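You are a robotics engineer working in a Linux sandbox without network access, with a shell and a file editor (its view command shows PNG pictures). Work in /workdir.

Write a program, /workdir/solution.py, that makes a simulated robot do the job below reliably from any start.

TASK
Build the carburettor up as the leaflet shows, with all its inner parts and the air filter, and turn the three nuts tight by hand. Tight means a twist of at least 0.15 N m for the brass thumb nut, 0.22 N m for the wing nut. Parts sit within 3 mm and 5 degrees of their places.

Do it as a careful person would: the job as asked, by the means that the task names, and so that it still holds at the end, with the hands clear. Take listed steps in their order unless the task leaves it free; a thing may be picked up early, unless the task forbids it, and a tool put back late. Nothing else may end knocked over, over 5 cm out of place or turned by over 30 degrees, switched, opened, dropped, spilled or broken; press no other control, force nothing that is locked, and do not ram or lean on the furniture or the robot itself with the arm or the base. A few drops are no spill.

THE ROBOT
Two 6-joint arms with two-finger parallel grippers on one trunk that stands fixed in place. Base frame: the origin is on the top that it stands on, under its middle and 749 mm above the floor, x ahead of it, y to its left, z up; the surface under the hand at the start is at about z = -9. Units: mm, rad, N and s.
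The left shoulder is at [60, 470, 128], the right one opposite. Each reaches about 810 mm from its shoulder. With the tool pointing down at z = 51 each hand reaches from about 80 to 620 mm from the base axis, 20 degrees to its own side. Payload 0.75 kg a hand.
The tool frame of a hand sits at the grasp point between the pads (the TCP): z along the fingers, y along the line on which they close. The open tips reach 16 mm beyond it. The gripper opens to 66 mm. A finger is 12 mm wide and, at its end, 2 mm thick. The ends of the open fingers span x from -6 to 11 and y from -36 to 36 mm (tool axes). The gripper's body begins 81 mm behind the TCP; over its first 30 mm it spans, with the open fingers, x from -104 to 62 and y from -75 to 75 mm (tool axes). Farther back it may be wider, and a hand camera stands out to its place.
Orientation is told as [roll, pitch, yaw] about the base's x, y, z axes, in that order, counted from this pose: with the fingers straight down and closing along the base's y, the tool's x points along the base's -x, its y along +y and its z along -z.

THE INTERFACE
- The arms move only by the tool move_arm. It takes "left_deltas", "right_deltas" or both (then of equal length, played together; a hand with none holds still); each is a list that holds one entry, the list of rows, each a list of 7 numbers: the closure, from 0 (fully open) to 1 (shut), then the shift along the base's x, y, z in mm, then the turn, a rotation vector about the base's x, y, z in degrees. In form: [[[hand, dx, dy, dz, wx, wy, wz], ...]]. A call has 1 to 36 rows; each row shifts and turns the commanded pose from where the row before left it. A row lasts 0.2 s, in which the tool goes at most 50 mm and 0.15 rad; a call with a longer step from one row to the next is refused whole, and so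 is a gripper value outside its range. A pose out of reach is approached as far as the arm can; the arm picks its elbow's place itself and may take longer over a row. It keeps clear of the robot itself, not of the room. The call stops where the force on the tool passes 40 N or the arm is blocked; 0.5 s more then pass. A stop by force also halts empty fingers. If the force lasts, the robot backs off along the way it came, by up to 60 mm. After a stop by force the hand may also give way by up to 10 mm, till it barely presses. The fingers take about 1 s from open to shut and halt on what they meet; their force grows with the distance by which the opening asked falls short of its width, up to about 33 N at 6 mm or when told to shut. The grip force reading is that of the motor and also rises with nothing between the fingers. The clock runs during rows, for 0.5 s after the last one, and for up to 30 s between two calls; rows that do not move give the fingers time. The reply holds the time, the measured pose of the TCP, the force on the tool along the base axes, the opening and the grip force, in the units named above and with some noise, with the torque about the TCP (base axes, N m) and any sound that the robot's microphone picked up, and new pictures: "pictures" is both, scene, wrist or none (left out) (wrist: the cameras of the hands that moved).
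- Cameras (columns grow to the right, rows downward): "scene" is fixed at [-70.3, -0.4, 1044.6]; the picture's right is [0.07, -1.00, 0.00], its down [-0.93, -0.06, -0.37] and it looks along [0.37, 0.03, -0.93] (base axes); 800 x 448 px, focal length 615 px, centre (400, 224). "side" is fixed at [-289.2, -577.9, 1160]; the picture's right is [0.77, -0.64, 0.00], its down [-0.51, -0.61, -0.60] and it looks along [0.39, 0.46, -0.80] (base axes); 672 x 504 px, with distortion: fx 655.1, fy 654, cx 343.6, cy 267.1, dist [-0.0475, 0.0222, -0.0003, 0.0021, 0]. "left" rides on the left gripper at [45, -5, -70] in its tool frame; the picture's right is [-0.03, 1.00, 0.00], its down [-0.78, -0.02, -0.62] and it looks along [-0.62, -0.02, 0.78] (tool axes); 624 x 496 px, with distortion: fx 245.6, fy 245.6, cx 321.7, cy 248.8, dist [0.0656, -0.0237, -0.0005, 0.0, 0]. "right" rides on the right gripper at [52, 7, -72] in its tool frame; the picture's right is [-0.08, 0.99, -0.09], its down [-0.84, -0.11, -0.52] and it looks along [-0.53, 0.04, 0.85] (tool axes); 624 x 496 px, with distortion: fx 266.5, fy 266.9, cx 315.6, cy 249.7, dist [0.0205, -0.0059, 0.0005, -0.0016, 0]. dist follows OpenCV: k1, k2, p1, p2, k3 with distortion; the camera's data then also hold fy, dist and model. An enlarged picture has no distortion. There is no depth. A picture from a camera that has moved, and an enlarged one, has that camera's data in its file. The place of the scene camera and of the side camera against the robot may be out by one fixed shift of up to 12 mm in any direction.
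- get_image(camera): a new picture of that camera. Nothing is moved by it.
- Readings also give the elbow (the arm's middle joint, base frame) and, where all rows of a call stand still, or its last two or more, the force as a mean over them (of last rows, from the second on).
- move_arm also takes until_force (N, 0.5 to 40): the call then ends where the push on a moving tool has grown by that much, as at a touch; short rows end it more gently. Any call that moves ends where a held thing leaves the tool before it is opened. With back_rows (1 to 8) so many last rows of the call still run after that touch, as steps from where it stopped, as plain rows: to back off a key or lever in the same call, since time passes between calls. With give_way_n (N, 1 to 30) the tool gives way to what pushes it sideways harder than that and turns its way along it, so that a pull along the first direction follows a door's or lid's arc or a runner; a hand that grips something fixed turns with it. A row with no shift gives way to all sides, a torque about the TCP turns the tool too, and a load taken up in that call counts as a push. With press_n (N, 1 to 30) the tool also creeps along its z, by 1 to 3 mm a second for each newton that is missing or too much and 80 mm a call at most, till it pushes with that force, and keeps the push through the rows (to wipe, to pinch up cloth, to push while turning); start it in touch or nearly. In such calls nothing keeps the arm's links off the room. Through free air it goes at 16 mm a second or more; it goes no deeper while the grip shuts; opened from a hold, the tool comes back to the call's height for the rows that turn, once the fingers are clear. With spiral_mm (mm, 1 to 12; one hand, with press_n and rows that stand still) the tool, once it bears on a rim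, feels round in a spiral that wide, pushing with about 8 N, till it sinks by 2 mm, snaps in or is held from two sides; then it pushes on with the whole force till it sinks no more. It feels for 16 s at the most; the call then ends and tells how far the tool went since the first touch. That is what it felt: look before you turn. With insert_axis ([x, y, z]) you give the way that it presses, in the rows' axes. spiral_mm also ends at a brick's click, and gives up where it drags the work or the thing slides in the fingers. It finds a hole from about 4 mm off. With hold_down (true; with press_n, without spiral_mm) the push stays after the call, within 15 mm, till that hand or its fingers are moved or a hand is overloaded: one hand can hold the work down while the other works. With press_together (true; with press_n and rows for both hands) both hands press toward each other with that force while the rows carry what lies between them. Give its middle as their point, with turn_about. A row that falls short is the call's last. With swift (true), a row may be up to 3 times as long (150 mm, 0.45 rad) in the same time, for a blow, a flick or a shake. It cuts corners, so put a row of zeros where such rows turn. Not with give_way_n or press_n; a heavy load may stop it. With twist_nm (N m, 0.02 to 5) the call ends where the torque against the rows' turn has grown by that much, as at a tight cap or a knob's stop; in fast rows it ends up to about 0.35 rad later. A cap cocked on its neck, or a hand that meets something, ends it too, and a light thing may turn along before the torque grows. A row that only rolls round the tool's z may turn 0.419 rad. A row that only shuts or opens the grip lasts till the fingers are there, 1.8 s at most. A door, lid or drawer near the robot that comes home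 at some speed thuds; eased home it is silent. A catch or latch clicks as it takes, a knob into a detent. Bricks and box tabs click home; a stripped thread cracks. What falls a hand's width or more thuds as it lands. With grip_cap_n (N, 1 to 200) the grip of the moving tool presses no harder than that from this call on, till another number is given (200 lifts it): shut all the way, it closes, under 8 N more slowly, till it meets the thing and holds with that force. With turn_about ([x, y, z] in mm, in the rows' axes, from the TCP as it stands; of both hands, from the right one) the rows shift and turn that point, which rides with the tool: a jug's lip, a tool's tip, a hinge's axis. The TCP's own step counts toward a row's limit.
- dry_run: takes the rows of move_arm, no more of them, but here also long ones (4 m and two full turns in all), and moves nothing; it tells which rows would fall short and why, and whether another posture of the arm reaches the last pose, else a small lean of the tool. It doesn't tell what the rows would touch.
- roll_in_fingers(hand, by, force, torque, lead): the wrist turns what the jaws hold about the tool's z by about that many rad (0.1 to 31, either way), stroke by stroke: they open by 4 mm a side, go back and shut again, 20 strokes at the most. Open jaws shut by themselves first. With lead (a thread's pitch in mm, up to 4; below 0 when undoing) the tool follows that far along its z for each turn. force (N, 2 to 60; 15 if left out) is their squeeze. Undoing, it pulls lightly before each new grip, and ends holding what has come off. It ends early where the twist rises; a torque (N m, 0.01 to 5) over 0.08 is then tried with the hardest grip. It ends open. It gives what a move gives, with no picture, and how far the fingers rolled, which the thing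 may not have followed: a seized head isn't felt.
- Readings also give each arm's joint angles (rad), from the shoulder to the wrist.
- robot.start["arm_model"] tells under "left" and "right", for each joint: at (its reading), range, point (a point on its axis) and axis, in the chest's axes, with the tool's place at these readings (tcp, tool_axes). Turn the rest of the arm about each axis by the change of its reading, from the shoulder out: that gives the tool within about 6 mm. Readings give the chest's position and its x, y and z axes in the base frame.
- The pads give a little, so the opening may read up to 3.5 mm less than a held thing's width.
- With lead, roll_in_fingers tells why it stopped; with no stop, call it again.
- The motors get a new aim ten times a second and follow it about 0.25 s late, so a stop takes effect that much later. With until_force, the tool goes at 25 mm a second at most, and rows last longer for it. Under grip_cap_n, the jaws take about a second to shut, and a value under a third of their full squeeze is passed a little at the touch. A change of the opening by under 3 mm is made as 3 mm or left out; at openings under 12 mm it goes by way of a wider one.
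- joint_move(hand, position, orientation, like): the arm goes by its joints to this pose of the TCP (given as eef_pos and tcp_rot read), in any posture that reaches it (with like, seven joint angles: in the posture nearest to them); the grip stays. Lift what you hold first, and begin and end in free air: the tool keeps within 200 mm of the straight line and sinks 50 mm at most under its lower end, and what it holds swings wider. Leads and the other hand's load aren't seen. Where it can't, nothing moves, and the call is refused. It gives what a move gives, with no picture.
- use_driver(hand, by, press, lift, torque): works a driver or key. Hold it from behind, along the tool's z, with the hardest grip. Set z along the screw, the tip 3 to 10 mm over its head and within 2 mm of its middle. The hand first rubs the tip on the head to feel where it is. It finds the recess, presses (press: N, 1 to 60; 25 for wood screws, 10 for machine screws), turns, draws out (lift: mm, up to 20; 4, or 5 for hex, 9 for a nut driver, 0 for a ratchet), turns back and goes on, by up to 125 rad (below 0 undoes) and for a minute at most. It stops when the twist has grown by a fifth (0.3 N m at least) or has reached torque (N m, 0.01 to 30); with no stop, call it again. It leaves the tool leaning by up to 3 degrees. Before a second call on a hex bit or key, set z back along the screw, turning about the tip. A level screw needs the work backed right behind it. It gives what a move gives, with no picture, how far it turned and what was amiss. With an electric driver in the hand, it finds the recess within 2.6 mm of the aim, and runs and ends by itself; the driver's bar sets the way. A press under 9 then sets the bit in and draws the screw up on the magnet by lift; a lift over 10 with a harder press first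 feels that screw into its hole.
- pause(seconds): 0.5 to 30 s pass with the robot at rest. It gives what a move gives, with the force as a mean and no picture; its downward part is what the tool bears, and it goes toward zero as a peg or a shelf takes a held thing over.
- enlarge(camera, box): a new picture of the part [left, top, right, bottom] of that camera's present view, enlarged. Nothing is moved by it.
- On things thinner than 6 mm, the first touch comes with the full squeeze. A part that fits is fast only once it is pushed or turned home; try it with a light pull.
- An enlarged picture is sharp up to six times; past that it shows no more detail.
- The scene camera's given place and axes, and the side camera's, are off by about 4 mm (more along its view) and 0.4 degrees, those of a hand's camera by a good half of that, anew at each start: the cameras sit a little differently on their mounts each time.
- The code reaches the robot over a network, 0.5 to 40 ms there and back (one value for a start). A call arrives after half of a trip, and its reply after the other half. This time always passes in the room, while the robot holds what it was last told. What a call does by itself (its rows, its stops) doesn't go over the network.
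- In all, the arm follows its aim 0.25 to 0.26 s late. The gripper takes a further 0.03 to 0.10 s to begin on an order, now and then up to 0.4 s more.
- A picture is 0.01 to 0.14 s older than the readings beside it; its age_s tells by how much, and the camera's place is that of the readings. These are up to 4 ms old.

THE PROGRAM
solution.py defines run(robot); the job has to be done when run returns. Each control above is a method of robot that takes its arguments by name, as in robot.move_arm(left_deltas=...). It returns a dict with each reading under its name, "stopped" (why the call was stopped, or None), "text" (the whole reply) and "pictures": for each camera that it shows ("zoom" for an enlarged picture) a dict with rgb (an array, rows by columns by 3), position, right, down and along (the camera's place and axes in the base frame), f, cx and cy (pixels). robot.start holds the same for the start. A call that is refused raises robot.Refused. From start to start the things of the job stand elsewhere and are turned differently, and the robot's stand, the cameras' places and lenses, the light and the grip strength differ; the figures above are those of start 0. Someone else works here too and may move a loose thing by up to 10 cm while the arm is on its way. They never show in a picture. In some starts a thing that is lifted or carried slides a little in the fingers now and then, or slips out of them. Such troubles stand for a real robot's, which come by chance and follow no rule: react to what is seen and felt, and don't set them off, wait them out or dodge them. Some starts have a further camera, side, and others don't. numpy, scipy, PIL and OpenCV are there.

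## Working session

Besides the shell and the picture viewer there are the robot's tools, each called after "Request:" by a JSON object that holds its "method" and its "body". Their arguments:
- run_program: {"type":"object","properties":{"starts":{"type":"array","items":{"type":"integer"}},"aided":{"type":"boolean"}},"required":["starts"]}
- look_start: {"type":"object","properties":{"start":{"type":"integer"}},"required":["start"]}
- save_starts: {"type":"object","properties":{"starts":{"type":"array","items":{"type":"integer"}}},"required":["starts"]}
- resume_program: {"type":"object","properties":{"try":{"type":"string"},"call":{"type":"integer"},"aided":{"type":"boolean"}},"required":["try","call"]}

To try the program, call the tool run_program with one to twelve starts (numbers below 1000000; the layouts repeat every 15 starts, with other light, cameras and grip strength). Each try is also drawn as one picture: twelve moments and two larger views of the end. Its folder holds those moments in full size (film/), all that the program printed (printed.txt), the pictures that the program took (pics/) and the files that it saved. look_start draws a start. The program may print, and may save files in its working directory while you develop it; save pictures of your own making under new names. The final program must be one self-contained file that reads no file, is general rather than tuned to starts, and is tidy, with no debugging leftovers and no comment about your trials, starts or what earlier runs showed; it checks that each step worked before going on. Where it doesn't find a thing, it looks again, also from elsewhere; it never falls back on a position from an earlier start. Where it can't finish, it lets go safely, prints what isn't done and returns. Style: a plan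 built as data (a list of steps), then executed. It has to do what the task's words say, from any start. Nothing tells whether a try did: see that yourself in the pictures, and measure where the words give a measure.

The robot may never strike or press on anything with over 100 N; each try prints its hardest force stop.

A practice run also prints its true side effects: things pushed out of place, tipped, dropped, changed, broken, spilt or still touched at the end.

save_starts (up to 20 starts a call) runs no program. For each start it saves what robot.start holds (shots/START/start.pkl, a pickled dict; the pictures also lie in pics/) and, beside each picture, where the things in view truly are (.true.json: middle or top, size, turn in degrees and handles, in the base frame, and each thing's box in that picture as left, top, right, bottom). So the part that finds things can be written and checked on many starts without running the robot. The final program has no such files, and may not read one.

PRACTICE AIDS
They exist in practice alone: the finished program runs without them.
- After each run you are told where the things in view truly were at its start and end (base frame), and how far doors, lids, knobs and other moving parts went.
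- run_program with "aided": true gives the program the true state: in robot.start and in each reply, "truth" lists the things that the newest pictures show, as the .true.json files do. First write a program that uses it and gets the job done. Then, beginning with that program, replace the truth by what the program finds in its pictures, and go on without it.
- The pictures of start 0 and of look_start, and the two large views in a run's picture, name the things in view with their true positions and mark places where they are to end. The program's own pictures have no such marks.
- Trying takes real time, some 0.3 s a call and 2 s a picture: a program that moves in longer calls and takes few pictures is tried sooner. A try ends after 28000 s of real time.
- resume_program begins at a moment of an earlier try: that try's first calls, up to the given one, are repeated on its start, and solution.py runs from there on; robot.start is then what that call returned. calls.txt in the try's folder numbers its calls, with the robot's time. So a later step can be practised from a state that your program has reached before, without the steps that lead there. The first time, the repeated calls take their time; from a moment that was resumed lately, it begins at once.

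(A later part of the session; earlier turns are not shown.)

```bash
cd /workdir && cat src/60_bench.py src/70_planning.py
```

```text
# ---------------------------------------------------------------------------------------------
# The bench: what stands where, and the looks that tell it
# ---------------------------------------------------------------------------------------------

SURE, POSSIBLE = 0.55, 0.25
STOCK = {FILTER: 1, LID: 1, GASKET: 1, COVER: 1, RACK: 1, BOOSTER: 2, CHOKE: 2, STRAINER: 1,
         THUMB_NUT: 2, FLOAT: 1, WING_NUT: 1}
POLE = Solid([tube(-20, 45, 55), tube(0, 700, 32)])
ARM_BASE = Solid([Prism(-20, 12, Outline(150, 102, x=-48)), tube(0, 85, 72), tube(0, 170, 50)])
BULK = Solid([Prism(-200, -81, Outline(83, 75, x=-21)), Prism(-100, -56, Outline(24, 34, x=60)),
              Prism(-81, 16, Outline(22, 50, x=4))])


@dataclass(eq=False)
class Thing:
    """A loose part; the frame of one that is held is given in the tool's frame."""
    kind: Kind
    frame: np.ndarray
    likeness: float = 1.0
    grip: Grip = None


class Bench:
    def __init__(self, robot):
        self.robot = robot
        self.lenses = robot.start["pictures"]
        self.fixed = [name for name in ("scene", "side") if name in self.lenses]
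        self.calibration = Calibration(robot.start)
        self.arms = {side: Arm(robot, side, self.calibration) for side in SHOULDERS}
        self.loose, self.seated, self.leaflet, self.bare_spots, self.solids = [], [], [], [], {}
        self.fixtures = [(POLE, pose())] + [(ARM_BASE, upright(*place[:2])) for place in SHOULDERS.values()]

    @property
    def body(self):
        return self.calibration.body

    @property
    def scale(self):
        return round(self.calibration.scale, 3)

    @property
    def level(self):
        return self.body[2, 3] - BODY.levels[0] * self.scale

    def solid(self, kind):
        if (kind, self.scale) not in self.solids:
            self.solids[kind, self.scale] = Solid(kind.prisms, self.scale)
        return self.solids[kind, self.scale]

    @property
    def assembly(self):
        """The body with the parts that are seated, and its pose."""
        parts = [prism for kind, seat in self.seated for prism in moved(kind.prisms, seat)]
        return Solid(BODY.prisms + parts, self.scale), self.body

    def placed(self, seat):
        return self.body @ scaled(seat, self.scale)

    def middle(self, thing):
        return apply(thing.frame, self.solid(thing.kind).middle)

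    def other(self, arm):
        return next(one for one in self.arms.values() if one is not arm)

    def obstacles(self, arm, but=None):
        things = [(self.solid(one.kind), one.frame) for one in self.loose if one is not but]
        return things + self.fixtures + self.leaflet + [self.assembly, (BULK, self.other(arm).tool)]

    # Pictures

    def camera_frame(self, camera):
        mount = self.calibration.mount(camera)
        return self.arms[camera].tool @ mount if camera in self.arms else mount

    def enlarged(self, camera, corner, size):
        box = np.rint(np.r_[corner, corner + size]).astype(int).tolist()
        return self.robot.enlarge(camera=camera, box=box)["pictures"]["zoom"]

    def without_hands(self, picture):
        for arm in self.arms.values():
            for finger in apply(arm.tool, Hand(arm.gap).fingers):
                for section in range(3):
                    picture.mask(finger[section:section + 2].reshape(-1, 3))
        return picture

    def look(self, camera, point, radius):
        """An enlarged picture of what lies within the radius of the point."""
        whole = Picture(self.lenses[camera], self.camera_frame(camera))
        size = whole.size * np.clip(2 * radius * whole.pixels_per_mm(point) / whole.size[1], 1 / 6, 1)
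        corner = np.clip(whole.project(point) - size / 2, 0, whole.size - size)
        return self.without_hands(Picture(self.enlarged(camera, corner, size), self.camera_frame(camera)))

    def overview(self, camera):
        """All that the camera sees, in one sharp picture."""
        size = np.array(self.lenses[camera]["rgb"].shape[1::-1])
        corners = (lattice((0.5, 0.5), (0.5, 0.5)) + 0.5) * (size - size / 2.8)
        whole = self.enlarged(camera, 0 * size, size)
        tiles = [self.enlarged(camera, corner, size / 2.8) for corner in corners]
        return self.without_hands(Picture(stitched(whole, tiles), self.camera_frame(camera)))

    def body_in(self, picture, doubt, others):
        solid, body = self.assembly
        doubts = [doubt] * 3 + [doubt / 200] * 3
        frames = [body @ upright(yaw=yaw) for yaw, in lattice((doubt / 140, 0.04))]
        found = locate(solid, frames, [picture], 2 * doubt, doubts, others, step=max(1.0, doubt / 6))
        for reach in (8, 5, 3) if doubt > 3 else ():
            again = fit(solid, found.frame, [picture], doubts, reach, others)
            found = again if again.support > found.support - 0.02 else found
        return found

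    def look_at_body(self, camera, point, radius, doubt=1.5, others=()):
        """A look in which the body is measured, for the calibration and for the camera's pose."""
        picture = self.look(camera, point, radius)
        found = self.body_in(picture, doubt, others)
        if found.support < 0.55:
            found = max(found, self.body_in(picture, doubt + 5, others), key=attrgetter("support"))
        solid, body = self.assembly  #D
        dbg_pic(picture, [(solid, found.frame)], f"{camera} body {found.support:.2f} {difference(found.frame, body) * [1, 1, 1, 57, 57, 57]}", level=2)  #D
        if found.support < 0.35:
            return picture
        arm = self.arms.get(camera)
        if found.support > 0.6:
            self.calibration.add(camera, picture, found, *((arm.joints, arm.moment) if arm else ()))
            if self.calibration.surprise > 25: dbg("  surprise", camera, self.calibration.surprise)  #D
        picture.from_body = inverse(found.frame) @ picture.frame
        return picture

    def looks_at_body(self, cameras, point, radius, others=()):
        """Looks that are placed by the body in them; if none shows it, they keep their own poses."""
        pictures = [self.look_at_body(camera, point, radius, others=others) for camera in cameras]
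        placed = [picture for picture in pictures if picture.from_body is not None]
        for picture in placed:
            picture.frame = self.body @ picture.from_body
        return placed or pictures

    def look_at_fingers(self, arm):
        """Ties a hand's camera to its fingers."""
        picture = self.look(arm.side, apply(arm.tool, (3, 0, 4)), 40)
        picture.masked[:] = 0
        found = locate(Hand(arm.gap), [arm.tool], [picture], 5, [3] * 3 + [0.004] * 3, rise=6)
        dbg_pic(picture, [(Hand(arm.gap), found.frame)], f"fingers {found.support:.2f} {apply(inverse(arm.tool), found.frame[:3, 3])}")  #D
        return found.support > 0.45 and self.calibration.add(arm.side, picture, found, fingers=True)

    # Finding things

    def find_body(self, pictures):
        area = at_height(lattice((300, 2.5), (400, 2.5)) + (250, 0), -5)
        found = [one for picture in pictures for one in candidates(picture, BODY, USUAL_SCALE, area, 12)]
        score, frame = max(found, key=itemgetter(0), default=(0, None))
        dbg("body", score, frame[:3, 3], yaw_of(frame) / DEG)  #D
        if score > 0.35:
            self.calibration.begin(upright(*frame[:3, 3], yaw_of(frame)))
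        return score > 0.35

    def find_leaflet(self, pictures):
        """The leaflet stands behind the body and leans back; its foot is where the paper begins."""
        xs, ys, feet = np.arange(-400, 400, 5.0), np.arange(140, 400, 5.0), []
        ground = raised(self.body, self.level - self.body[2, 3])
        grid = apply(ground, np.stack(np.meshgrid(xs, ys, [0]), -1))
        for picture in pictures:
            paper = np.uint8(picture.share(grid, "paper") > 0.5)
            paper = cv2.morphologyEx(paper, cv2.MORPH_OPEN, np.ones((1, 41)), borderValue=0)
            rows = np.flatnonzero(paper.any(1))
            if len(rows) and rows[0] > 4:
                feet.append((ys[rows[0]] - 5, *xs[paper[rows[0]:rows[0] + 4].any(0)][[0, -1]]))
        if feet:
            foot, left, right = max(feet, key=lambda one: min(one[2] - one[1], 380) - one[0])
            board = Prism(0, 300, Outline((right - left) / 2 + 10, 60, y=60))
            self.leaflet = [(Solid([board]), ground @ pose(((left + right) / 2, foot, 0), (-20 * DEG, 0, 0)))]
        dbg("leaflet", feet)  #D

    def free_area(self, picture):
        """Points on the bench within reach that the picture shows."""
        area = at_height(lattice((400, 2.5), (640, 2.5)) + (200, 0), self.level)
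        area = area[np.min([norm(area - place, axis=1) for place in SHOULDERS.values()], axis=0) < 640]
        area = area[picture.cells(picture.project(area))[2] & (norm(area[:, :2], axis=1) > 55)]
        for solid, frame in [(Solid([Prism(-60, 0, DECK)], self.scale), self.body)] + self.leaflet:
            area = area[~solid.hides(frame, picture, area + (0, 0, 20))]
        return area

    def survey(self, pictures, kind, areas):
        """Where the pictures may show parts of this kind that aren't known yet, likeliest first."""
        found = []
        for picture, area in zip(pictures, areas):
            for thing in self.loose:
                if thing.likeness > SURE:
                    corner = self.solid(thing.kind).skin.max(0) - self.solid(thing.kind).middle
                    local = apply(inverse(thing.frame), area) - self.solid(thing.kind).middle
                    area = area[Outline(*corner[:2], corner[:2].min()).distance(local) > 2]
            found += [Thing(kind, frame, score) for score, frame in candidates(picture, kind, self.scale, area)]
        places = np.array([self.middle(thing) for thing in found])
        best = peaks([thing.likeness - POSSIBLE for thing in found], places, 6, self.solid(kind).radius)
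        return [found[k] for k in best]

    def free_spots(self, radius):
        """Bare points of the bench with nothing within the radius."""
        things = [(self.solid(one.kind), one.frame) for one in self.loose] + self.fixtures + [self.assembly]
        distances = [solid.distance(frame, self.bare_spots) for solid, frame in things + self.leaflet]
        return self.bare_spots[np.min(distances, axis=0) > radius]

    def take_stock(self, pictures):
        areas = [self.free_area(picture) for picture in pictures]
        for kind, count in STOCK.items():
            found = self.survey(pictures, kind, areas)
            dbg(kind.name, [(round(t.likeness, 2), self.middle(t).round()) for t in found[:count + 1]])  #D
            self.loose += found[:count]
            if kind is RACK and found:
                self.loose += [Thing(part, found[0].frame @ scaled(slot, self.scale)) for part, slot in RACK_SLOTS]
        spots = at_height(lattice((180, 15), (300, 15)) + (280, 0), self.level)
        discs = spots[:, None] + at_height(lattice((25, 5), (25, 5)), 0)
        self.bare_spots = spots[np.any([picture.share(discs, "green") > 0.95 for picture in pictures], axis=0)]
        self.bare_spots = self.free_spots(25)
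        dbg("bare", len(self.bare_spots))  #D
        for picture in pictures: dbg_pic(picture, [(self.solid(t.kind), t.frame) for t in self.loose] + self.fixtures + self.leaflet, "stock")  #D


# ---------------------------------------------------------------------------------------------
# Planning: how to hold a part, where to look from and which way to go
# ---------------------------------------------------------------------------------------------

NEVER = np.inf
RELEASE = 8.0
TILTS = np.array([0, -10, 10, -20, 20, -28, 28, -36, 36]) * DEG


def strain(side, tool):
    """The cost of a posture: it grows towards the ends of the joints and of the reach."""
    joints = joints_for(side, tool)
    margin = np.minimum(joints - JOINT_RANGE[0], JOINT_RANGE[1] - joints).min()
    span = norm(apply(tool, (0, 0, -199.8)) - SHOULDERS[side])
    if margin < 0.06 or span > 596:
        return NEVER
    return max(0, 0.25 - margin) * 12 + max(0, span - 555) / 15 + 0.05 * joints[5] ** 2 + 0.3 * joints[3] ** 2


def clearance(bench, obstacles, tools, gap, load=None):
    """The least distance, over these poses, of the hand and its load from obstacles and bench."""
    near = Hand(gap).finger_skin
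    if load:
        near = np.r_[near, apply(load.frame, bench.solid(load.kind).skin)]
    points = np.r_[near, Hand.CAMERA, Hand.BODY]
    margins = np.tile(np.where(np.arange(len(points)) < len(near), 0.0, 8.0), len(tools))
    points = np.concatenate([apply(tool, points) for tool in tools])
    distances = [solid.distance(frame, points) for solid, frame in obstacles]
    return (np.min(distances + [points[:, 2] - bench.level + 8], axis=0) - margins).min()


def crowding(distance, enough):
    return NEVER if distance < 0 else 3 * max(0, 1 - distance / enough) ** 2


def cheapest(options, further_cost):
    """The best of the (cost, option) pairs, once the costly further cost is added."""
    best = (NEVER, None)
    for cost, option in sorted(options, key=itemgetter(0)):
        if cost >= best[0]:
            break
        best = min(best, (cost + further_cost(option), option), key=itemgetter(0))
    return best


def holds(kind, scale):
    """The ways to hold a part: cost, grip and the tool's pose in the part's frame."""
    tip = pose((0 if kind.twist else -3.4, 0, -16))
    for grip in kind.grips:
        centred = grip.x == grip.y == 0 and kind.turns % 2 == 0
        for flip in (0,) if centred else (0, np.pi):
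            for tilt in TILTS:
                pinch = scaled(upright(grip.x, grip.y, grip.z, grip.yaw + flip), scale)
                yield (grip.cost + 2 * abs(tilt), grip,
                       raised(pinch, 5 * abs(np.sin(tilt))) @ pose(turn=(0, tilt, 0)) @ FINGERS_DOWN @ tip)


def all_ways(frame, turns):
    return [frame @ upright(yaw=2 * np.pi * k / turns) for k in range(turns)]


def hover_height(bench, kind, grip):
    """How far above its grip the open hand is clear of a part."""
    return bench.solid(kind).skin[:, 2].max() - grip.z * bench.scale + 22


def plan_pick(bench, thing, arm, grip, hold):
    """Cost and pose of the tool for taking the thing with this hold."""
    gap, above = grip.width * bench.scale + 2 * grip.room, hover_height(bench, thing.kind, grip)
    obstacles = bench.obstacles(arm, but=thing)[:-1]
    tools = [frame @ hold for frame in all_ways(thing.frame, thing.kind.turns)]
    return cheapest(
        [(max(strain(arm.side, tool), strain(arm.side, raised(tool, above + 30))), tool) for tool in tools],
        lambda tool: crowding(clearance(bench, obstacles, [tool, raised(tool, above)], gap) + 2, 14))


def release_height(bench, obstacles, tool, gap):
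    """How far above this pose the fingers have to let go, and their clearance there."""
    for height in np.arange(0, 24, 2.0):
        distance = clearance(bench, obstacles, [raised(tool, height)], gap)
        if distance > 1.5:
            return height, distance
    return NEVER, 0.0


def plan_place(bench, step, arm, grip, hold):
    """Cost and pose of the part, among those that look the same, for seating it with this hold."""
    gap, above = grip.width * bench.scale + RELEASE, step.depth * bench.scale + 30
    kind, obstacles = step.kind, bench.obstacles(arm)[:-1]
    if kind.twist and lean_of(hold @ FINGERS_DOWN) > 8 * DEG:
        return NEVER, None

    def further_cost(frame):
        height, distance = release_height(bench, obstacles, frame @ hold, gap)
        return height / 2 + crowding(distance, 6)

    return cheapest([(max(strain(arm.side, frame @ hold), strain(arm.side, raised(frame @ hold, above))), frame)
                     for frame in all_ways(bench.placed(step.seat), kind.turns)], further_cost)


def plan_grasp(bench, thing, onward):
    """Cost and the best arm, grip and pose of the tool; onward(arm, grip, hold) plans what follows."""
    best = (NEVER, None)
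    for cost, grip, hold in sorted(holds(thing.kind, bench.scale), key=itemgetter(0)):
        for arm in bench.arms.values():
            picking, tool = plan_pick(bench, thing, arm, grip, hold) if cost < best[0] else (NEVER, None)
            if cost + picking < best[0]:
                best = min(best, (cost + picking + onward(arm, grip, hold)[0], (arm, grip, tool)), key=itemgetter(0))
    dbg("  plan", thing.kind.name, best[0], *((best[1][0].side, joints_for(best[1][0].side, best[1][2]), "tilt", lean_of(best[1][2] @ FINGERS_DOWN) / DEG) if best[1] else ()))  #D
    return best


def stopovers(bench, step):
    """Where to set a part down for a better grip, each with the cost of going on from there."""
    solid = bench.solid(step.kind)
    spots = bench.free_spots(solid.radius + 18)
    nearness = 1 / np.max([norm(spots - place, axis=1) for place in SHOULDERS.values()], axis=0)
    things = [Thing(step.kind, pose(spots[k], bench.body[:3, :3])) for k in peaks(nearness, spots, 10, 55)]
    return [(plan_grasp(bench, thing, partial(plan_place, bench, step))[0], thing) for thing in things]


def plan_stopover(bench, places, arm, grip, hold):
    """Cost and pose of the tool for setting a part down at the best of these places."""
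    cost, thing = cheapest(places, lambda one: plan_pick(bench, one, arm, grip, hold)[0])
    return cost, thing and plan_pick(bench, thing, arm, grip, hold)[1]


def viewpoint(point, heading, back, up, tilt):
    """The tool's pose with its camera so far behind and above the point, facing along heading."""
    return upright(*point, heading) @ pose((-back, 0, up), (0, -tilt, 0)) @ FINGERS_DOWN @ pose((-50, 0, 70))


def heading_to(side, point):
    return np.arctan2(*(point - SHOULDERS[side])[1::-1])


def joint_path(side, corners):
    """Rows of joint angles along the straight pieces between these postures."""
    path = []
    for first, last in zip(corners, corners[1:]):
        tools = [tool_at(side, joints) for joints in np.linspace(first, last, 5)]
        changes = np.array([difference(b, a) for a, b in zip(tools, tools[1:])])
        rows = max(norm(changes[:, :3], axis=1).sum() / FAST, norm(changes[:, 3:], axis=1).sum() / 0.13)
        path += list(np.linspace(first, last, int(rows) + 2)[1:])
    return path


def lifted(side, joints, height, inward):
    """The posture with the tool at least so high and drawn towards the shoulder, or None."""
    tool = tool_at(side, joints)
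    outward = unit((tool[:3, 3] - SHOULDERS[side]) * (1, 1, 0))
    for shift in np.r_[0, 20, -20, 40, -40, 70, -70, 100, -100] + inward:
        moved_tool = pose(-shift * outward) @ raised(tool, max(0.0, height - tool[2, 3]))
        if strain(side, moved_tool) < NEVER:
            return joints_for(side, moved_tool)
    return None


def plan_route(bench, arm, goal):
    """The clearance and the joint path of a way up, across and down to the goal."""
    first, last = arm.joints + arm.offsets(arm.joints), joints_for(arm.side, goal)
    obstacles = bench.obstacles(arm)

    def room(postures):
        return clearance(bench, obstacles, [tool_at(arm.side, one) for one in postures], arm.gap, arm.load)

    at_ends = min(room([first]), room([last]), 12) - 3
    far = norm(goal[:2, 3] - arm.tool[:2, 3]) > 40
    best = (-NEVER, None)
    for inward in 0, 100, 200, -100:
        for height in 0, 100, 130, 160, 200, 250, 300:
            over = [lifted(arm.side, one, bench.level + max(height, 100 * far), inward) for one in (first, last)]
            up = [lifted(arm.side, one, bench.level + max(height, 100 * far), 0) for one in (first, last)]
            if any(one is None for one in over + up):
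                continue
            across = [up[0], *over, up[1]] if inward else over
            spare = room(joint_path(arm.side, across) + across[:1]) - (22 if far else at_ends)
            path = joint_path(arm.side, [first, *across, last])
            if spare > best[0]:
                best = max(best, (min(spare, room(path) - at_ends), path), key=itemgetter(0))
            if best[0] >= 0:
                return best
    return best


def travel(bench, arm, goal, route=None):
    spare, path = route or plan_route(bench, arm, goal)
    dbg("  travel", arm.side, goal[:3, 3], "spare", spare, "rows", len(path or ()), level=2 if spare >= 0 else 1)  #D
    if spare < -14:
        raise Mishap(f"the {arm.side} arm has no free way")
    offsets = np.linspace(arm.offsets(arm.joints), path[-1] - arm.joints_at(goal), len(path))
    arm.follow(path - offsets, careful=False)
```

```bash
cd /workdir && cat src/20_shapes.py src/30_vision.py src/35_search.py
```

```text
# ---------------------------------------------------------------------------------------------
# Shapes: parts are stacks of prisms whose outlines and holes are boxes with round corners
# ---------------------------------------------------------------------------------------------


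@dataclass(frozen=True)
class Outline:
    half_x: float
    half_y: float
    corner: float = 0.0
    x: float = 0.0
    y: float = 0.0

    def distance(self, points):
        """How far the points lie outside (negative: inside)."""
        u = np.abs(points[..., 0] - self.x) - self.half_x + self.corner
        v = np.abs(points[..., 1] - self.y) - self.half_y + self.corner
        return corner_distance(u, v) - self.corner

    def samples(self):
        """Points along the outline, and their outward normals."""
        if self.corner == self.half_x:
            angles = np.linspace(0, 2 * np.pi, int(17 * self.corner ** 0.5), endpoint=False)
            normals = np.c_[np.cos(angles), np.sin(angles)]
            return normals * self.corner + (self.x, self.y), normals
        points, normals = [], []
        for nx, ny in (1, 0), (0, 1), (-1, 0), (0, -1):
            half = (self.half_y if nx else self.half_x) - self.corner
            count = int(1 + 6 * half ** 0.5)
            for along in (np.arange(count) * 2 + 1 - count) / count * half:
                points.append((nx * self.half_x + ny * along, ny * self.half_y + nx * along))
                normals.append((nx, ny))
        return np.array(points) + (self.x, self.y), np.array(normals, float)


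def corner_distance(u, v):
    return np.hypot(np.maximum(u, 0), np.maximum(v, 0)) + np.minimum(np.maximum(u, v), 0)


def circle(radius, x=0.0, y=0.0):
    return Outline(radius, radius, radius, x, y)


def pair(radius, x, y):
    return circle(radius, -x, y), circle(radius, x, y)


@dataclass
class Prism:
    bottom: float
    top: float
    outline: Outline
    holes: tuple = ()
    bevel: float = 0.0
    blind: bool = False
    frame: np.ndarray = field(default_factory=pose)

    @cached_property
    def local(self):
        return np.linalg.inv(self.frame)

    @cached_property
    def rims(self):
        """Per edge sample: place, direction, and the normals of the two faces that meet there."""
        b, root = self.bevel, 0.5 ** 0.5
        corners = [(b, 0, (0, 1), (root, root)), (0, b, (root, root), (1, 0))]
        rows = []
        for shape in (self.outline, *self.holes):
            points, normals = shape.samples()
            normals = normals if shape is self.outline else -normals
            along = at_height(normals[:, ::-1] * (-1, 1), 0)
            ends = (self.top, 1), (self.bottom, -1)
            for z, up in ends[:1] if self.blind and shape is not self.outline else ends:
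                for inset, drop, *faces in corners if b else [(0, 0, (0, 1), (1, 0))]:
                    faces = [at_height(normals * out, rise * up) for out, rise in faces]
                    rows.append([at_height(points - normals * inset, z - up * drop), along, *faces])
        return np.concatenate(rows, axis=1)

    @cached_property
    def core(self):
        """Points spread through the material."""
        shape, half = self.outline, (self.top - self.bottom) / 2
        points = lattice((shape.half_x, shape.half_x / 12), (shape.half_y, shape.half_y / 12),
                         (half, 0.6 * half + 0.01)) + (shape.x, shape.y, self.bottom + half)
        depth = self.depth(points)
        points = points[depth > min(2.0, 0.6 * depth.max())]
        count = int(3 + (shape.half_x * shape.half_y) ** 0.5)
        return apply(self.frame, points[spread_over(len(points), count)])

    def depth(self, points):
        """How far the points lie inside the material, seen along the prism."""
        depth = -self.outline.distance(points)
        for hole in self.holes:
            depth = np.minimum(depth, hole.distance(points))
        return depth

    def distance(self, points):
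        points = apply(self.local, points)
        beyond = np.maximum(points[:, 2] - self.top, self.bottom - points[:, 2])
        return corner_distance(-self.depth(points), beyond)

    def edges(self, eye):
        """The edge samples that face the eye: places, directions and which are silhouette."""
        eye = apply(self.local, eye)
        points, along, first, second = self.rims
        facing = sum(((eye - points) * face).sum(1) > 0 for face in (first, second))
        points, along, outer = points[facing > 0], along[facing > 0], facing[facing > 0] == 1
        shape = self.outline
        to_eye = eye[:2] - (shape.x, shape.y)
        if shape.corner == shape.half_x < norm(to_eye) and self.top - self.bottom > 4:
            heights = np.arange(self.bottom + self.bevel + 0.7, self.top - self.bevel, 1.2)
            for side in -1, 1:
                angle = np.arctan2(*to_eye[::-1]) + side * np.arccos(shape.corner / norm(to_eye))
                foot = shape.x + shape.corner * np.cos(angle), shape.y + shape.corner * np.sin(angle)
                points = np.r_[points, [(*foot, z) for z in heights]]
                along = np.r_[along, [(0, 0, 1)] * len(heights)]
                outer = np.r_[outer, [True] * len(heights)]
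        return apply(self.frame, points), along @ self.frame[:3, :3].T, outer

    def hides(self, points, eye, margin):
        """Which points the prism, grown by the margin, hides from the eye."""
        points, shape = apply(self.local, points), self.outline
        rays = unit(apply(self.local, eye) - points)
        margin -= 0.05 + 0.55 * self.bevel
        rise = np.where(np.abs(rays[:, 2]) < 1e-6, 1e-6, rays[:, 2])
        ends = (np.array([[self.bottom - margin], [self.top + margin]]) - points[:, 2]) / rise
        flat = np.maximum(norm(rays[:, :2], axis=1), 1e-6)
        middle = (((shape.x, shape.y) - points[:, :2]) * rays[:, :2]).sum(1) / flat ** 2
        half = (np.hypot(shape.half_x, shape.half_y) - 0.41 * shape.corner + margin) / flat
        first = np.maximum(np.maximum(ends.min(0), middle - half), 0)
        last = np.minimum(ends.max(0), middle + half)
        hidden = first < last
        steps = np.linspace(first[hidden], last[hidden], 7)[..., None]
        hidden[hidden] = (self.depth(points[hidden] + steps * rays[hidden]) > -margin).any(0)
        return hidden


def tube(bottom, top, radius, bore=0.0, bevel=0.0, frame=pose()):
    return Prism(bottom, top, circle(radius), (circle(bore),) if bore else (), bevel, frame=frame)


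def moved(prisms, frame):
    return [replace(prism, frame=frame @ prism.frame) for prism in prisms]


@dataclass
class Solid:
    """Prisms at the size that the parts have at this start."""
    prisms: list
    scale: float = 1.0

    @cached_property
    def skin(self):
        points = np.concatenate([apply(prism.frame, prism.rims[0]) for prism in self.prisms])
        return points[spread_over(len(points), 200)] * self.scale

    @cached_property
    def core(self):
        return np.concatenate([prism.core for prism in self.prisms]) * self.scale

    @cached_property
    def middle(self):
        return (self.skin.min(0) + self.skin.max(0)) / 2

    @cached_property
    def radius(self):
        return norm(self.skin - self.middle, axis=1).max()

    def distance(self, frame, points):
        """How far each point is from the solid; exact up to 40 mm."""
        points = apply(inverse(frame), points)
        out = norm(points - self.middle, axis=1) - self.radius
        near = out < 40
        if near.any():
            local = points[near] / self.scale
            out[near] = self.scale * np.min([prism.distance(local) for prism in self.prisms], axis=0)
        return out

    def eye(self, frame, picture):
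        return apply(inverse(frame), picture.eye) / self.scale

    def hides(self, frame, picture, points, margin=0.0):
        local, eye = apply(inverse(frame), points) / self.scale, self.eye(frame, picture)
        return np.any([prism.hides(local, eye, margin) for prism in self.prisms], axis=0)

    def edges(self, frame, picture):
        """The edge samples in view, in the base frame: places, directions and weights."""
        found = [prism.edges(self.eye(frame, picture)) for prism in self.prisms]
        points, along, outer = map(np.concatenate, zip(*found))
        points = apply(frame, points * self.scale)
        seen = ~self.hides(frame, picture, points)
        return points[seen], along[seen] @ frame[:3, :3].T, np.where(outer[seen], 1.0, 0.5)


@dataclass
class Hand:
    """The gripper in the tool's frame, opened this far."""
    gap: float

    # Sections through a finger: z, x from and to, y from and to (outwards from the gap).
    SECTIONS = [(16, -1.7, 8.45, 0, 1.3), (-20, -10.1, 18.55, 1.3, 8.4),
                (-40, -15, 24.2, 2, 17), (-52, -18, 27.5, 2.4, 50)]
    # Points that fill the camera and the gripper's body.
    CAMERA = lattice((24, 12), (34, 17), (22, 22)) + (60, 0, -78)
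    BODY = lattice((83, 83 / 3), (75, 25), (40, 40)) + (-21, 0, -121)

    @cached_property
    def fingers(self):
        """The corners, by finger and section."""
        corners = np.array([[(far, inner, z), (near, inner, z), (near, outer, z), (far, outer, z)]
                            for z, far, near, inner, outer in self.SECTIONS]) + (0, self.gap / 2, 0)
        return np.array([corners, corners * (1, -1, 1)])

    @cached_property
    def finger_skin(self):
        rings = np.concatenate([self.fingers, (self.fingers + np.roll(self.fingers, 1, 2)) / 2], 2)
        lower = np.linspace(rings[:, 0], rings[:, 1], 10)
        return np.r_[lower.reshape(-1, 3), rings[:, 2:].reshape(-1, 3)]

    def edges(self, frame, picture):
        ends = [(finger[0, 0], finger[0, 1]) for finger in self.fingers]
        ends += [(finger[0, k], finger[1, k]) for finger in self.fingers for k in range(3)]
        points = np.concatenate([np.linspace(*line, 22)[1:-1] for line in ends])
        along = np.repeat([unit(last - first) for first, last in ends], 20, axis=0)
        return apply(frame, points), along @ frame[:3, :3].T, np.ones(len(points))


# ---------------------------------------------------------------------------------------------
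# Vision
# ---------------------------------------------------------------------------------------------

SECTORS = 16


def camera_pose(data):
    axes = Rotation.from_matrix(np.array([data["right"], data["down"], data["along"]]).T)
    return pose(data["position"], axes.as_matrix())


class Picture:
    """A picture without distortion, and the pose that its camera is thought to have."""

    def __init__(self, data, frame):
        self.rgb = np.ascontiguousarray(data["rgb"], np.uint8)
        self.focal = np.array([data["f"], data.get("fy", data["f"])])
        self.centre = np.array([data["cx"], data["cy"]]) - 0.5
        self.size = np.array(self.rgb.shape[1::-1])
        self.frame, self.from_body = frame, None
        self.masked = np.zeros(self.rgb.shape[:2], np.uint8)

    @property
    def eye(self):
        return self.frame[:3, 3]

    def project(self, points):
        local = (points - self.eye) @ self.frame[:3, :3]
        return local[..., :2] / np.maximum(local[..., 2:], 1.0) * self.focal + self.centre

    def on_level(self, pixels, z):
        """Where the rays through these pixels meet the level z."""
        rays = at_height((np.atleast_2d(pixels) - self.centre) / self.focal, 1) @ self.frame[:3, :3].T
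        return self.eye + rays * (z - self.eye[2]) / np.minimum(rays[:, 2:], -1e-3)

    def pixels_per_mm(self, point):
        return self.focal[0] / max((point - self.eye) @ self.frame[:3, 2], 30.0)

    def cells(self, pixels):
        """Row and column of each pixel, and whether the picture shows the scene there."""
        cells = np.rint(pixels).astype(np.int32)
        inner = np.clip(cells, 2, self.size - 3)
        rows, columns = inner[..., 1], inner[..., 0]
        return rows, columns, (cells == inner).all(-1) & (self.masked[rows, columns] == 0)

    def mask(self, corners):
        """Hides the convex thing with these corners from all searches."""
        if ((corners - self.eye) @ self.frame[:3, 2]).min() > 5:
            hull = cv2.convexHull(self.project(corners).astype(np.int32))
            cv2.fillConvexPoly(self.masked, hull, 1)
            cv2.polylines(self.masked, [hull], True, 1, 7)

    def normals(self, points, along):
        return unit(self.project(points + 0.1 * along) - self.project(points))[:, ::-1] * (1, -1)

    @cached_property
    def smooth(self):
        return cv2.GaussianBlur(self.rgb.astype(np.float32), (0, 0), 1.0)

    @cached_property
    def grain(self):
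        first, second = self.smooth[::3, 2::3], self.smooth[::3, :-2:3]
        return np.clip(np.median(norm(first - second, axis=2) / (first.mean(2) + 12) ** 0.5), 0.07, 0.24)

    def noise(self, colours):
        """How large a gradient the grain alone makes among these colours."""
        return self.grain * (colours.mean(-1) + 12) ** 0.5

    @cached_property
    def edge_distances(self):
        """For each direction of an edge's normal, the distance to the nearest such edge."""
        dx, dy = (cv2.Sobel(self.smooth, cv2.CV_32F, *order) / 4 for order in ((1, 0), (0, 1)))
        cosine, sine = (dx * dx - dy * dy).sum(2), 2 * (dx * dy).sum(2)
        angle = np.arctan2(sine, cosine) / 2
        clear = 20 * np.hypot(sine, cosine) ** 0.5 / self.noise(self.smooth)
        edges = cv2.Canny(np.int16(clear * np.cos(angle)), np.int16(clear * np.sin(angle)),
                          20 * 2.8, 20 * 5, L2gradient=True)
        sector = np.where(edges, np.rint(angle / np.pi * SECTORS) % SECTORS, 255).astype(np.uint8)
        others = [~np.isin(np.arange(256), np.arange(k - 1, k + 2) % SECTORS) for k in range(SECTORS)]
        return np.array([cv2.convertScaleAbs(cv2.distanceTransform(
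            cv2.LUT(sector, np.uint8(other)), cv2.DIST_L2, 3)) for other in others])

    @cached_property
    def colours(self):
        """Generous masks of the colours that the parts and the bench have."""
        red, green, blue = cv2.split(np.log(self.smooth + 10))
        red, blue = red - green, blue - green
        return {
            "green": red < -0.17,
            "grey": (red > -0.17) & (red < 0.17) & (blue - red > -0.33),
            "white": (red > -0.17) & (blue > -0.35) & (green > np.median(green[::5, ::5]) + 0.15),
            "paper": (red > -0.17) & (green > np.median(green[::5, ::5]) - 0.6),
            "brass": (red > -0.12) & (blue - red < -0.28) & (blue + red < -0.05),
            "orange": red > 0.2,
            "wood": red > 0.1,
        }

    def share(self, points, colours):
        """The share of the points (the last but one axis) that show one of these colours."""
        rows, columns, seen = self.cells(self.project(points))
        matches = np.any([self.colours[name][rows, columns] for name in colours.split()], axis=0)
        return np.where(seen, matches, 0.3).mean(-1)

    def crossings(self, pixels, normals, reach):
        """Offsets and strengths of the edges met along each normal."""
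        steps = np.arange(-reach - 2, reach + 3)
        lines = pixels[:, None] + steps[:, None] * normals[:, None]
        sideways = normals[:, None, ::-1] * (1, -1)
        left, middle, right = (
            cv2.remap(self.smooth, (lines + k * sideways).astype(np.float32), None,
                      cv2.INTER_LINEAR, borderMode=cv2.BORDER_REPLICATE) for k in (-1.5, 0, 1.5))
        mean = (left + middle + right) / 3
        across = norm(mean[:, 2:] - mean[:, :-2], axis=2)
        before, here, after = across[:, :-2], across[:, 1:-1], across[:, 2:]
        clear = here / self.noise(mean[:, 2:-2])
        slanted = norm(right - left, axis=2)[:, 2:-2] > 0.75 * here
        peak = (here > before) & (here >= after) & (clear > 2.2) & ~slanted
        fine = np.where(peak, (after - before) / np.maximum(4 * here - 2 * (before + after), 1e-6), 0)
        return steps[2:-2] + fine, np.where(peak, clear ** 2 / (clear ** 2 + 36), 0)


@dataclass
class Fit:
    """A pose, the share of the model's edges that the picture bears out, and the covariance."""
    frame: np.ndarray
    support: float = 0.0
    spread: np.ndarray = None


def sharpness(picture, frame):
    """How closely, in pixels, a model's edge is expected to lie on the picture's."""
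    return max(0.8, 0.12 * picture.pixels_per_mm(frame[:3, 3]))


def edge_samples(solid, frame, picture, others, span):
    """For each edge sample: the picture's edges beside it, and how it moves with the pose."""
    points, along, weights = solid.edges(frame, picture)
    pixels, normals = picture.project(points), picture.normals(points, along)
    seen = picture.cells(pixels)[2]
    for other, place in others:
        seen &= ~other.hides(place, picture, points, 0.5)
    shift = np.stack([((picture.project(points + 0.05 * axis) - pixels) * normals).sum(1) / 0.05
                      for axis in np.eye(3)], axis=1)
    slopes, sharp = np.c_[shift, np.cross(points - frame[:3, 3], shift)], sharpness(picture, frame)
    offsets, strengths = picture.crossings(pixels, normals, span)
    return offsets[seen] / sharp, strengths[seen], slopes[seen] / sharp, weights[seen], pixels[seen], seen


def align(offsets, strengths, slopes, weights, prior, wanted):
    """The change that puts edge samples on the picture's edges, with a narrowing tolerance.

    The prior pulls the change towards wanted. Returns the change, the share of the samples
    that lie on an edge and their information.
    """
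    change = np.zeros(6)
    for width in np.r_[np.geomspace(max(offsets.max() / 2.5, 1), 1, 8), 1, 1]:
        likely = strengths * np.exp(-0.5 * ((offsets - (slopes @ change)[:, None]) / width) ** 2)
        total = likely.sum(1)
        targets = (likely * offsets).sum(1) / (total + 1e-9)
        trust = weights * total / (total + 0.15)
        weighted = slopes.T * trust / (4 * width ** 2)
        change = np.linalg.solve(weighted @ slopes + prior, weighted @ targets + prior @ wanted)
    return change, 1.15 * trust.sum() / weights.sum(), weighted @ slopes


def fit(solid, frame, pictures, doubt, reach=2.0, others=(), centre=None):
    """Refines the solid's pose in some pictures.

    doubt holds the deviations allowed from centre (else from frame), in shift and turn.
    reach is how far, in mm, edges are sought; others are (solid, pose) that may hide it.
    """
    centre = frame if centre is None else centre
    prior, first = np.diag(np.power(doubt, -2.0)), pictures[0]
    for span in np.array([1, 0.4, 0]) * reach * first.pixels_per_mm(frame[:3, 3]):
        span = int(max(span, 3 * sharpness(first, frame) + 1))
        found = [edge_samples(solid, frame, picture, others, span) for picture in pictures]
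        *samples, pixels, seen = map(np.concatenate, zip(*found))
        if len(pixels) < 20:
            return Fit(centre)
        change, support, information = align(*samples, prior, difference(centre, frame))
        frame = nudged(frame, change)
    breadth = (np.linalg.eigvalsh(np.cov(pixels.T))[0] + 1) ** 0.5
    ray = np.r_[frame[:3, 3] - first.eye, 0, 0, 0] * 0.4 / breadth
    spread = 3 * np.linalg.inv(information + 3 * prior) + np.outer(ray, ray)
    return Fit(frame, support * min(1.0, len(pixels) / min(80, len(seen) / 3)), spread)


def edge_scores(solid, frame, shifts, picture, tolerance, others=()):
    """How well the solid's edges lie on the picture's, for each shift of the frame."""
    points, along, weights = solid.edges(frame, picture)
    for other, place in others:
        seen = ~other.hides(place, picture, points)
        points, along, weights = points[seen], along[seen], weights[seen]
    if len(points) < 10:
        return np.zeros(len(shifts))
    normals = picture.normals(points, along)
    sectors = np.rint(np.arctan2(normals[:, 1], normals[:, 0]) / np.pi * SECTORS).astype(int) % SECTORS
    tolerance = max(tolerance * picture.pixels_per_mm(frame[:3, 3]), 2.0)
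    scores, kept = np.zeros(len(shifts)), np.arange(len(shifts))
    for most, survivors in (31, len(shifts)), (150, 20 + len(shifts) // 20):
        kept, some = np.argsort(-scores)[:survivors], spread_over(len(points), most)
        rows, columns, seen = picture.cells(picture.project(points[some] + shifts[kept, None]))
        right, crosswise = (np.maximum(1 - picture.edge_distances[k, rows, columns] / tolerance, 0)
                            for k in (sectors[some], sectors[some] - SECTORS // 2))
        scores[:] = 0
        scores[kept] = np.where(seen, right - 0.3 * crosswise, 0.15) @ weights[some] / weights[some].sum()
    return scores


def peaks(scores, places, count, apart):
    """The indices of the best places that lie so far apart."""
    scores, chosen = np.array(scores, float), []
    while len(chosen) < count and len(scores) and scores.max() > 0:
        chosen.append(scores.argmax())
        scores[norm(places - places[chosen[-1]], axis=1) < apart] = 0
    return chosen


def locate(solid, frames, pictures, radius, doubt, others=(), rise=0.0, step=1.0):
    """The best fit of the solid within a radius and a rise of any of these poses."""
    shifts, starts = lattice((radius, step), (radius, step), (rise, 1.5 * step)), []
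    for frame in frames:
        scores = sum(edge_scores(solid, frame, shifts, picture, 1.3 * step, others) for picture in pictures)
        starts += [(scores[k], pose(shifts[k]) @ frame, frame) for k in peaks(scores, shifts, 3, 1.6 * step)]
    starts.sort(key=itemgetter(0), reverse=True)
    fits = [fit(solid, start, pictures, doubt, 1.3 * step, others, frame) for _, start, frame in starts[:3]]
    return max(fits, key=attrgetter("support"), default=Fit(frames[0]))


def ways_round(kind, step):
    """Turns about z that together show a part of this kind every way round."""
    whole = 2 * np.pi / kind.turns
    return [upright(yaw=yaw) for yaw in ([0] if kind.turns == ROUND else np.arange(0, whole, step))]


def on_bench(picture, middles, radius):
    """How much of a ring around each point shows the bench's green."""
    return picture.share(middles[..., None, :] + at_height(circle(0.25).samples()[1], 0) * radius, "green")


def likeness(kind, solid, found, picture):
    """How far a fit looks like this kind, by its edges, its colour and its surroundings."""
    plain = edge_scores(solid, found.frame, np.zeros((1, 3)), picture, 1.0)[0]
    share = picture.share(apply(found.frame, solid.core), kind.colours)
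    around = on_bench(picture, apply(found.frame, solid.middle), solid.radius + 6)
    return (found.support + plain) / 2 * min(1.0, 0.4 + share) * min(1.0, 0.7 + around)


def marks_in(picture, kind, mark, places, count):
    """The places at which the picture is most like the kind's round mark."""
    shares = picture.share(places[:, None] + mark.core[spread_over(len(mark.core), 8)], kind.colours)
    if kind.twin_marks:
        shares[:] = 1
    places, shares = places[shares > 0.35], shares[shares > 0.35]
    if not kind.twin_marks:
        shares *= np.minimum(1, 0.25 + on_bench(picture, places + mark.middle, mark.radius + 12))
    patches = np.rint(places[:, :2] / (0.2 * picture.eye[2])) @ (1, 1000)
    scores = np.zeros(len(places))
    for patch in np.unique(patches):
        some = patches == patch
        middle = places[some].mean(0)
        scores[some] = edge_scores(mark, pose(middle), places[some] - middle, picture, 2.5)
    return places[peaks((scores + 0.1) * np.minimum(1, 0.2 + shares), places, count, 10 + kind.mark_play)]


def candidates(picture, kind, scale, area, count=8):
    """Where the picture may show this kind standing on the area's points: (likeness, pose)."""
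    solid, mark = Solid(kind.prisms, scale), Solid(kind.mark or kind.prisms, scale)
    places = area + (0, 0, kind.levels[0] * scale) - mark.middle * (1, 1, 0)
    places = places[picture.cells(picture.project(places + mark.middle))[2]]
    step = np.clip(solid.radius / 25, 1.5, 3)
    shifts = lattice((kind.mark_play, step), (kind.mark_play, step), (0, 1))
    pivots = [pose(-mark.middle * (side, 1, 1)) for side in (1, -1)[:1 + kind.twin_marks]]
    for place in marks_in(picture, kind, mark, places, count):
        frames = [pose(place + mark.middle) @ turn @ pivot
                  for turn in ways_round(kind, 3 * step / solid.radius) for pivot in pivots]
        scores = np.array([edge_scores(solid, frame, shifts, picture, 1.7 * step) for frame in frames])
        starts = [raised(pose(shifts[scores[k].argmax()]) @ frames[k], (level - kind.levels[0]) * scale)
                  for k in np.argsort(-scores.max(1))[:3] for level in kind.levels]
        fits = [fit(solid, start, [picture], [9, 9, 2, 0.02, 0.02, 0.1], 3 * step) for start in starts]
        yield max(((likeness(kind, solid, one, picture), one.frame) for one in fits), key=itemgetter(0))


def stitched(whole, tiles):
    """One sharp picture from a whole view and enlarged pieces of it, each with its own exposure."""
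    zoom = tiles[0]["f"] / whole["f"]
    canvas = cv2.resize(np.ascontiguousarray(whole["rgb"], np.uint8), None, fx=zoom, fy=zoom)
    for tile in tiles:
        k = tiles[0]["f"] / tile["f"]
        corner = zoom * np.array([whole["cx"], whole["cy"]]) - k * np.array([tile["cx"], tile["cy"]])
        left, top = np.ceil(np.maximum(corner, 0)).astype(int)
        height, width = (k * np.array(tile["rgb"].shape[:2])).astype(int) - 2
        piece = canvas[top:top + height, left:left + width]
        shift = corner - (left, top) + (k - 1) / 2
        sharp = cv2.warpAffine(np.float32(tile["rgb"]), np.c_[k * np.eye(2), shift], piece.shape[1::-1],
                               borderMode=cv2.BORDER_REPLICATE)
        gain = (cv2.blur(np.float32(piece), (81, 81)) + 1) / (cv2.blur(sharp, (81, 81)) + 1)
        piece[:] = np.clip(sharp * gain, 0, 255)
    return {"rgb": canvas, **{key: zoom * whole[key] for key in ("f", "cx", "cy")}}
```

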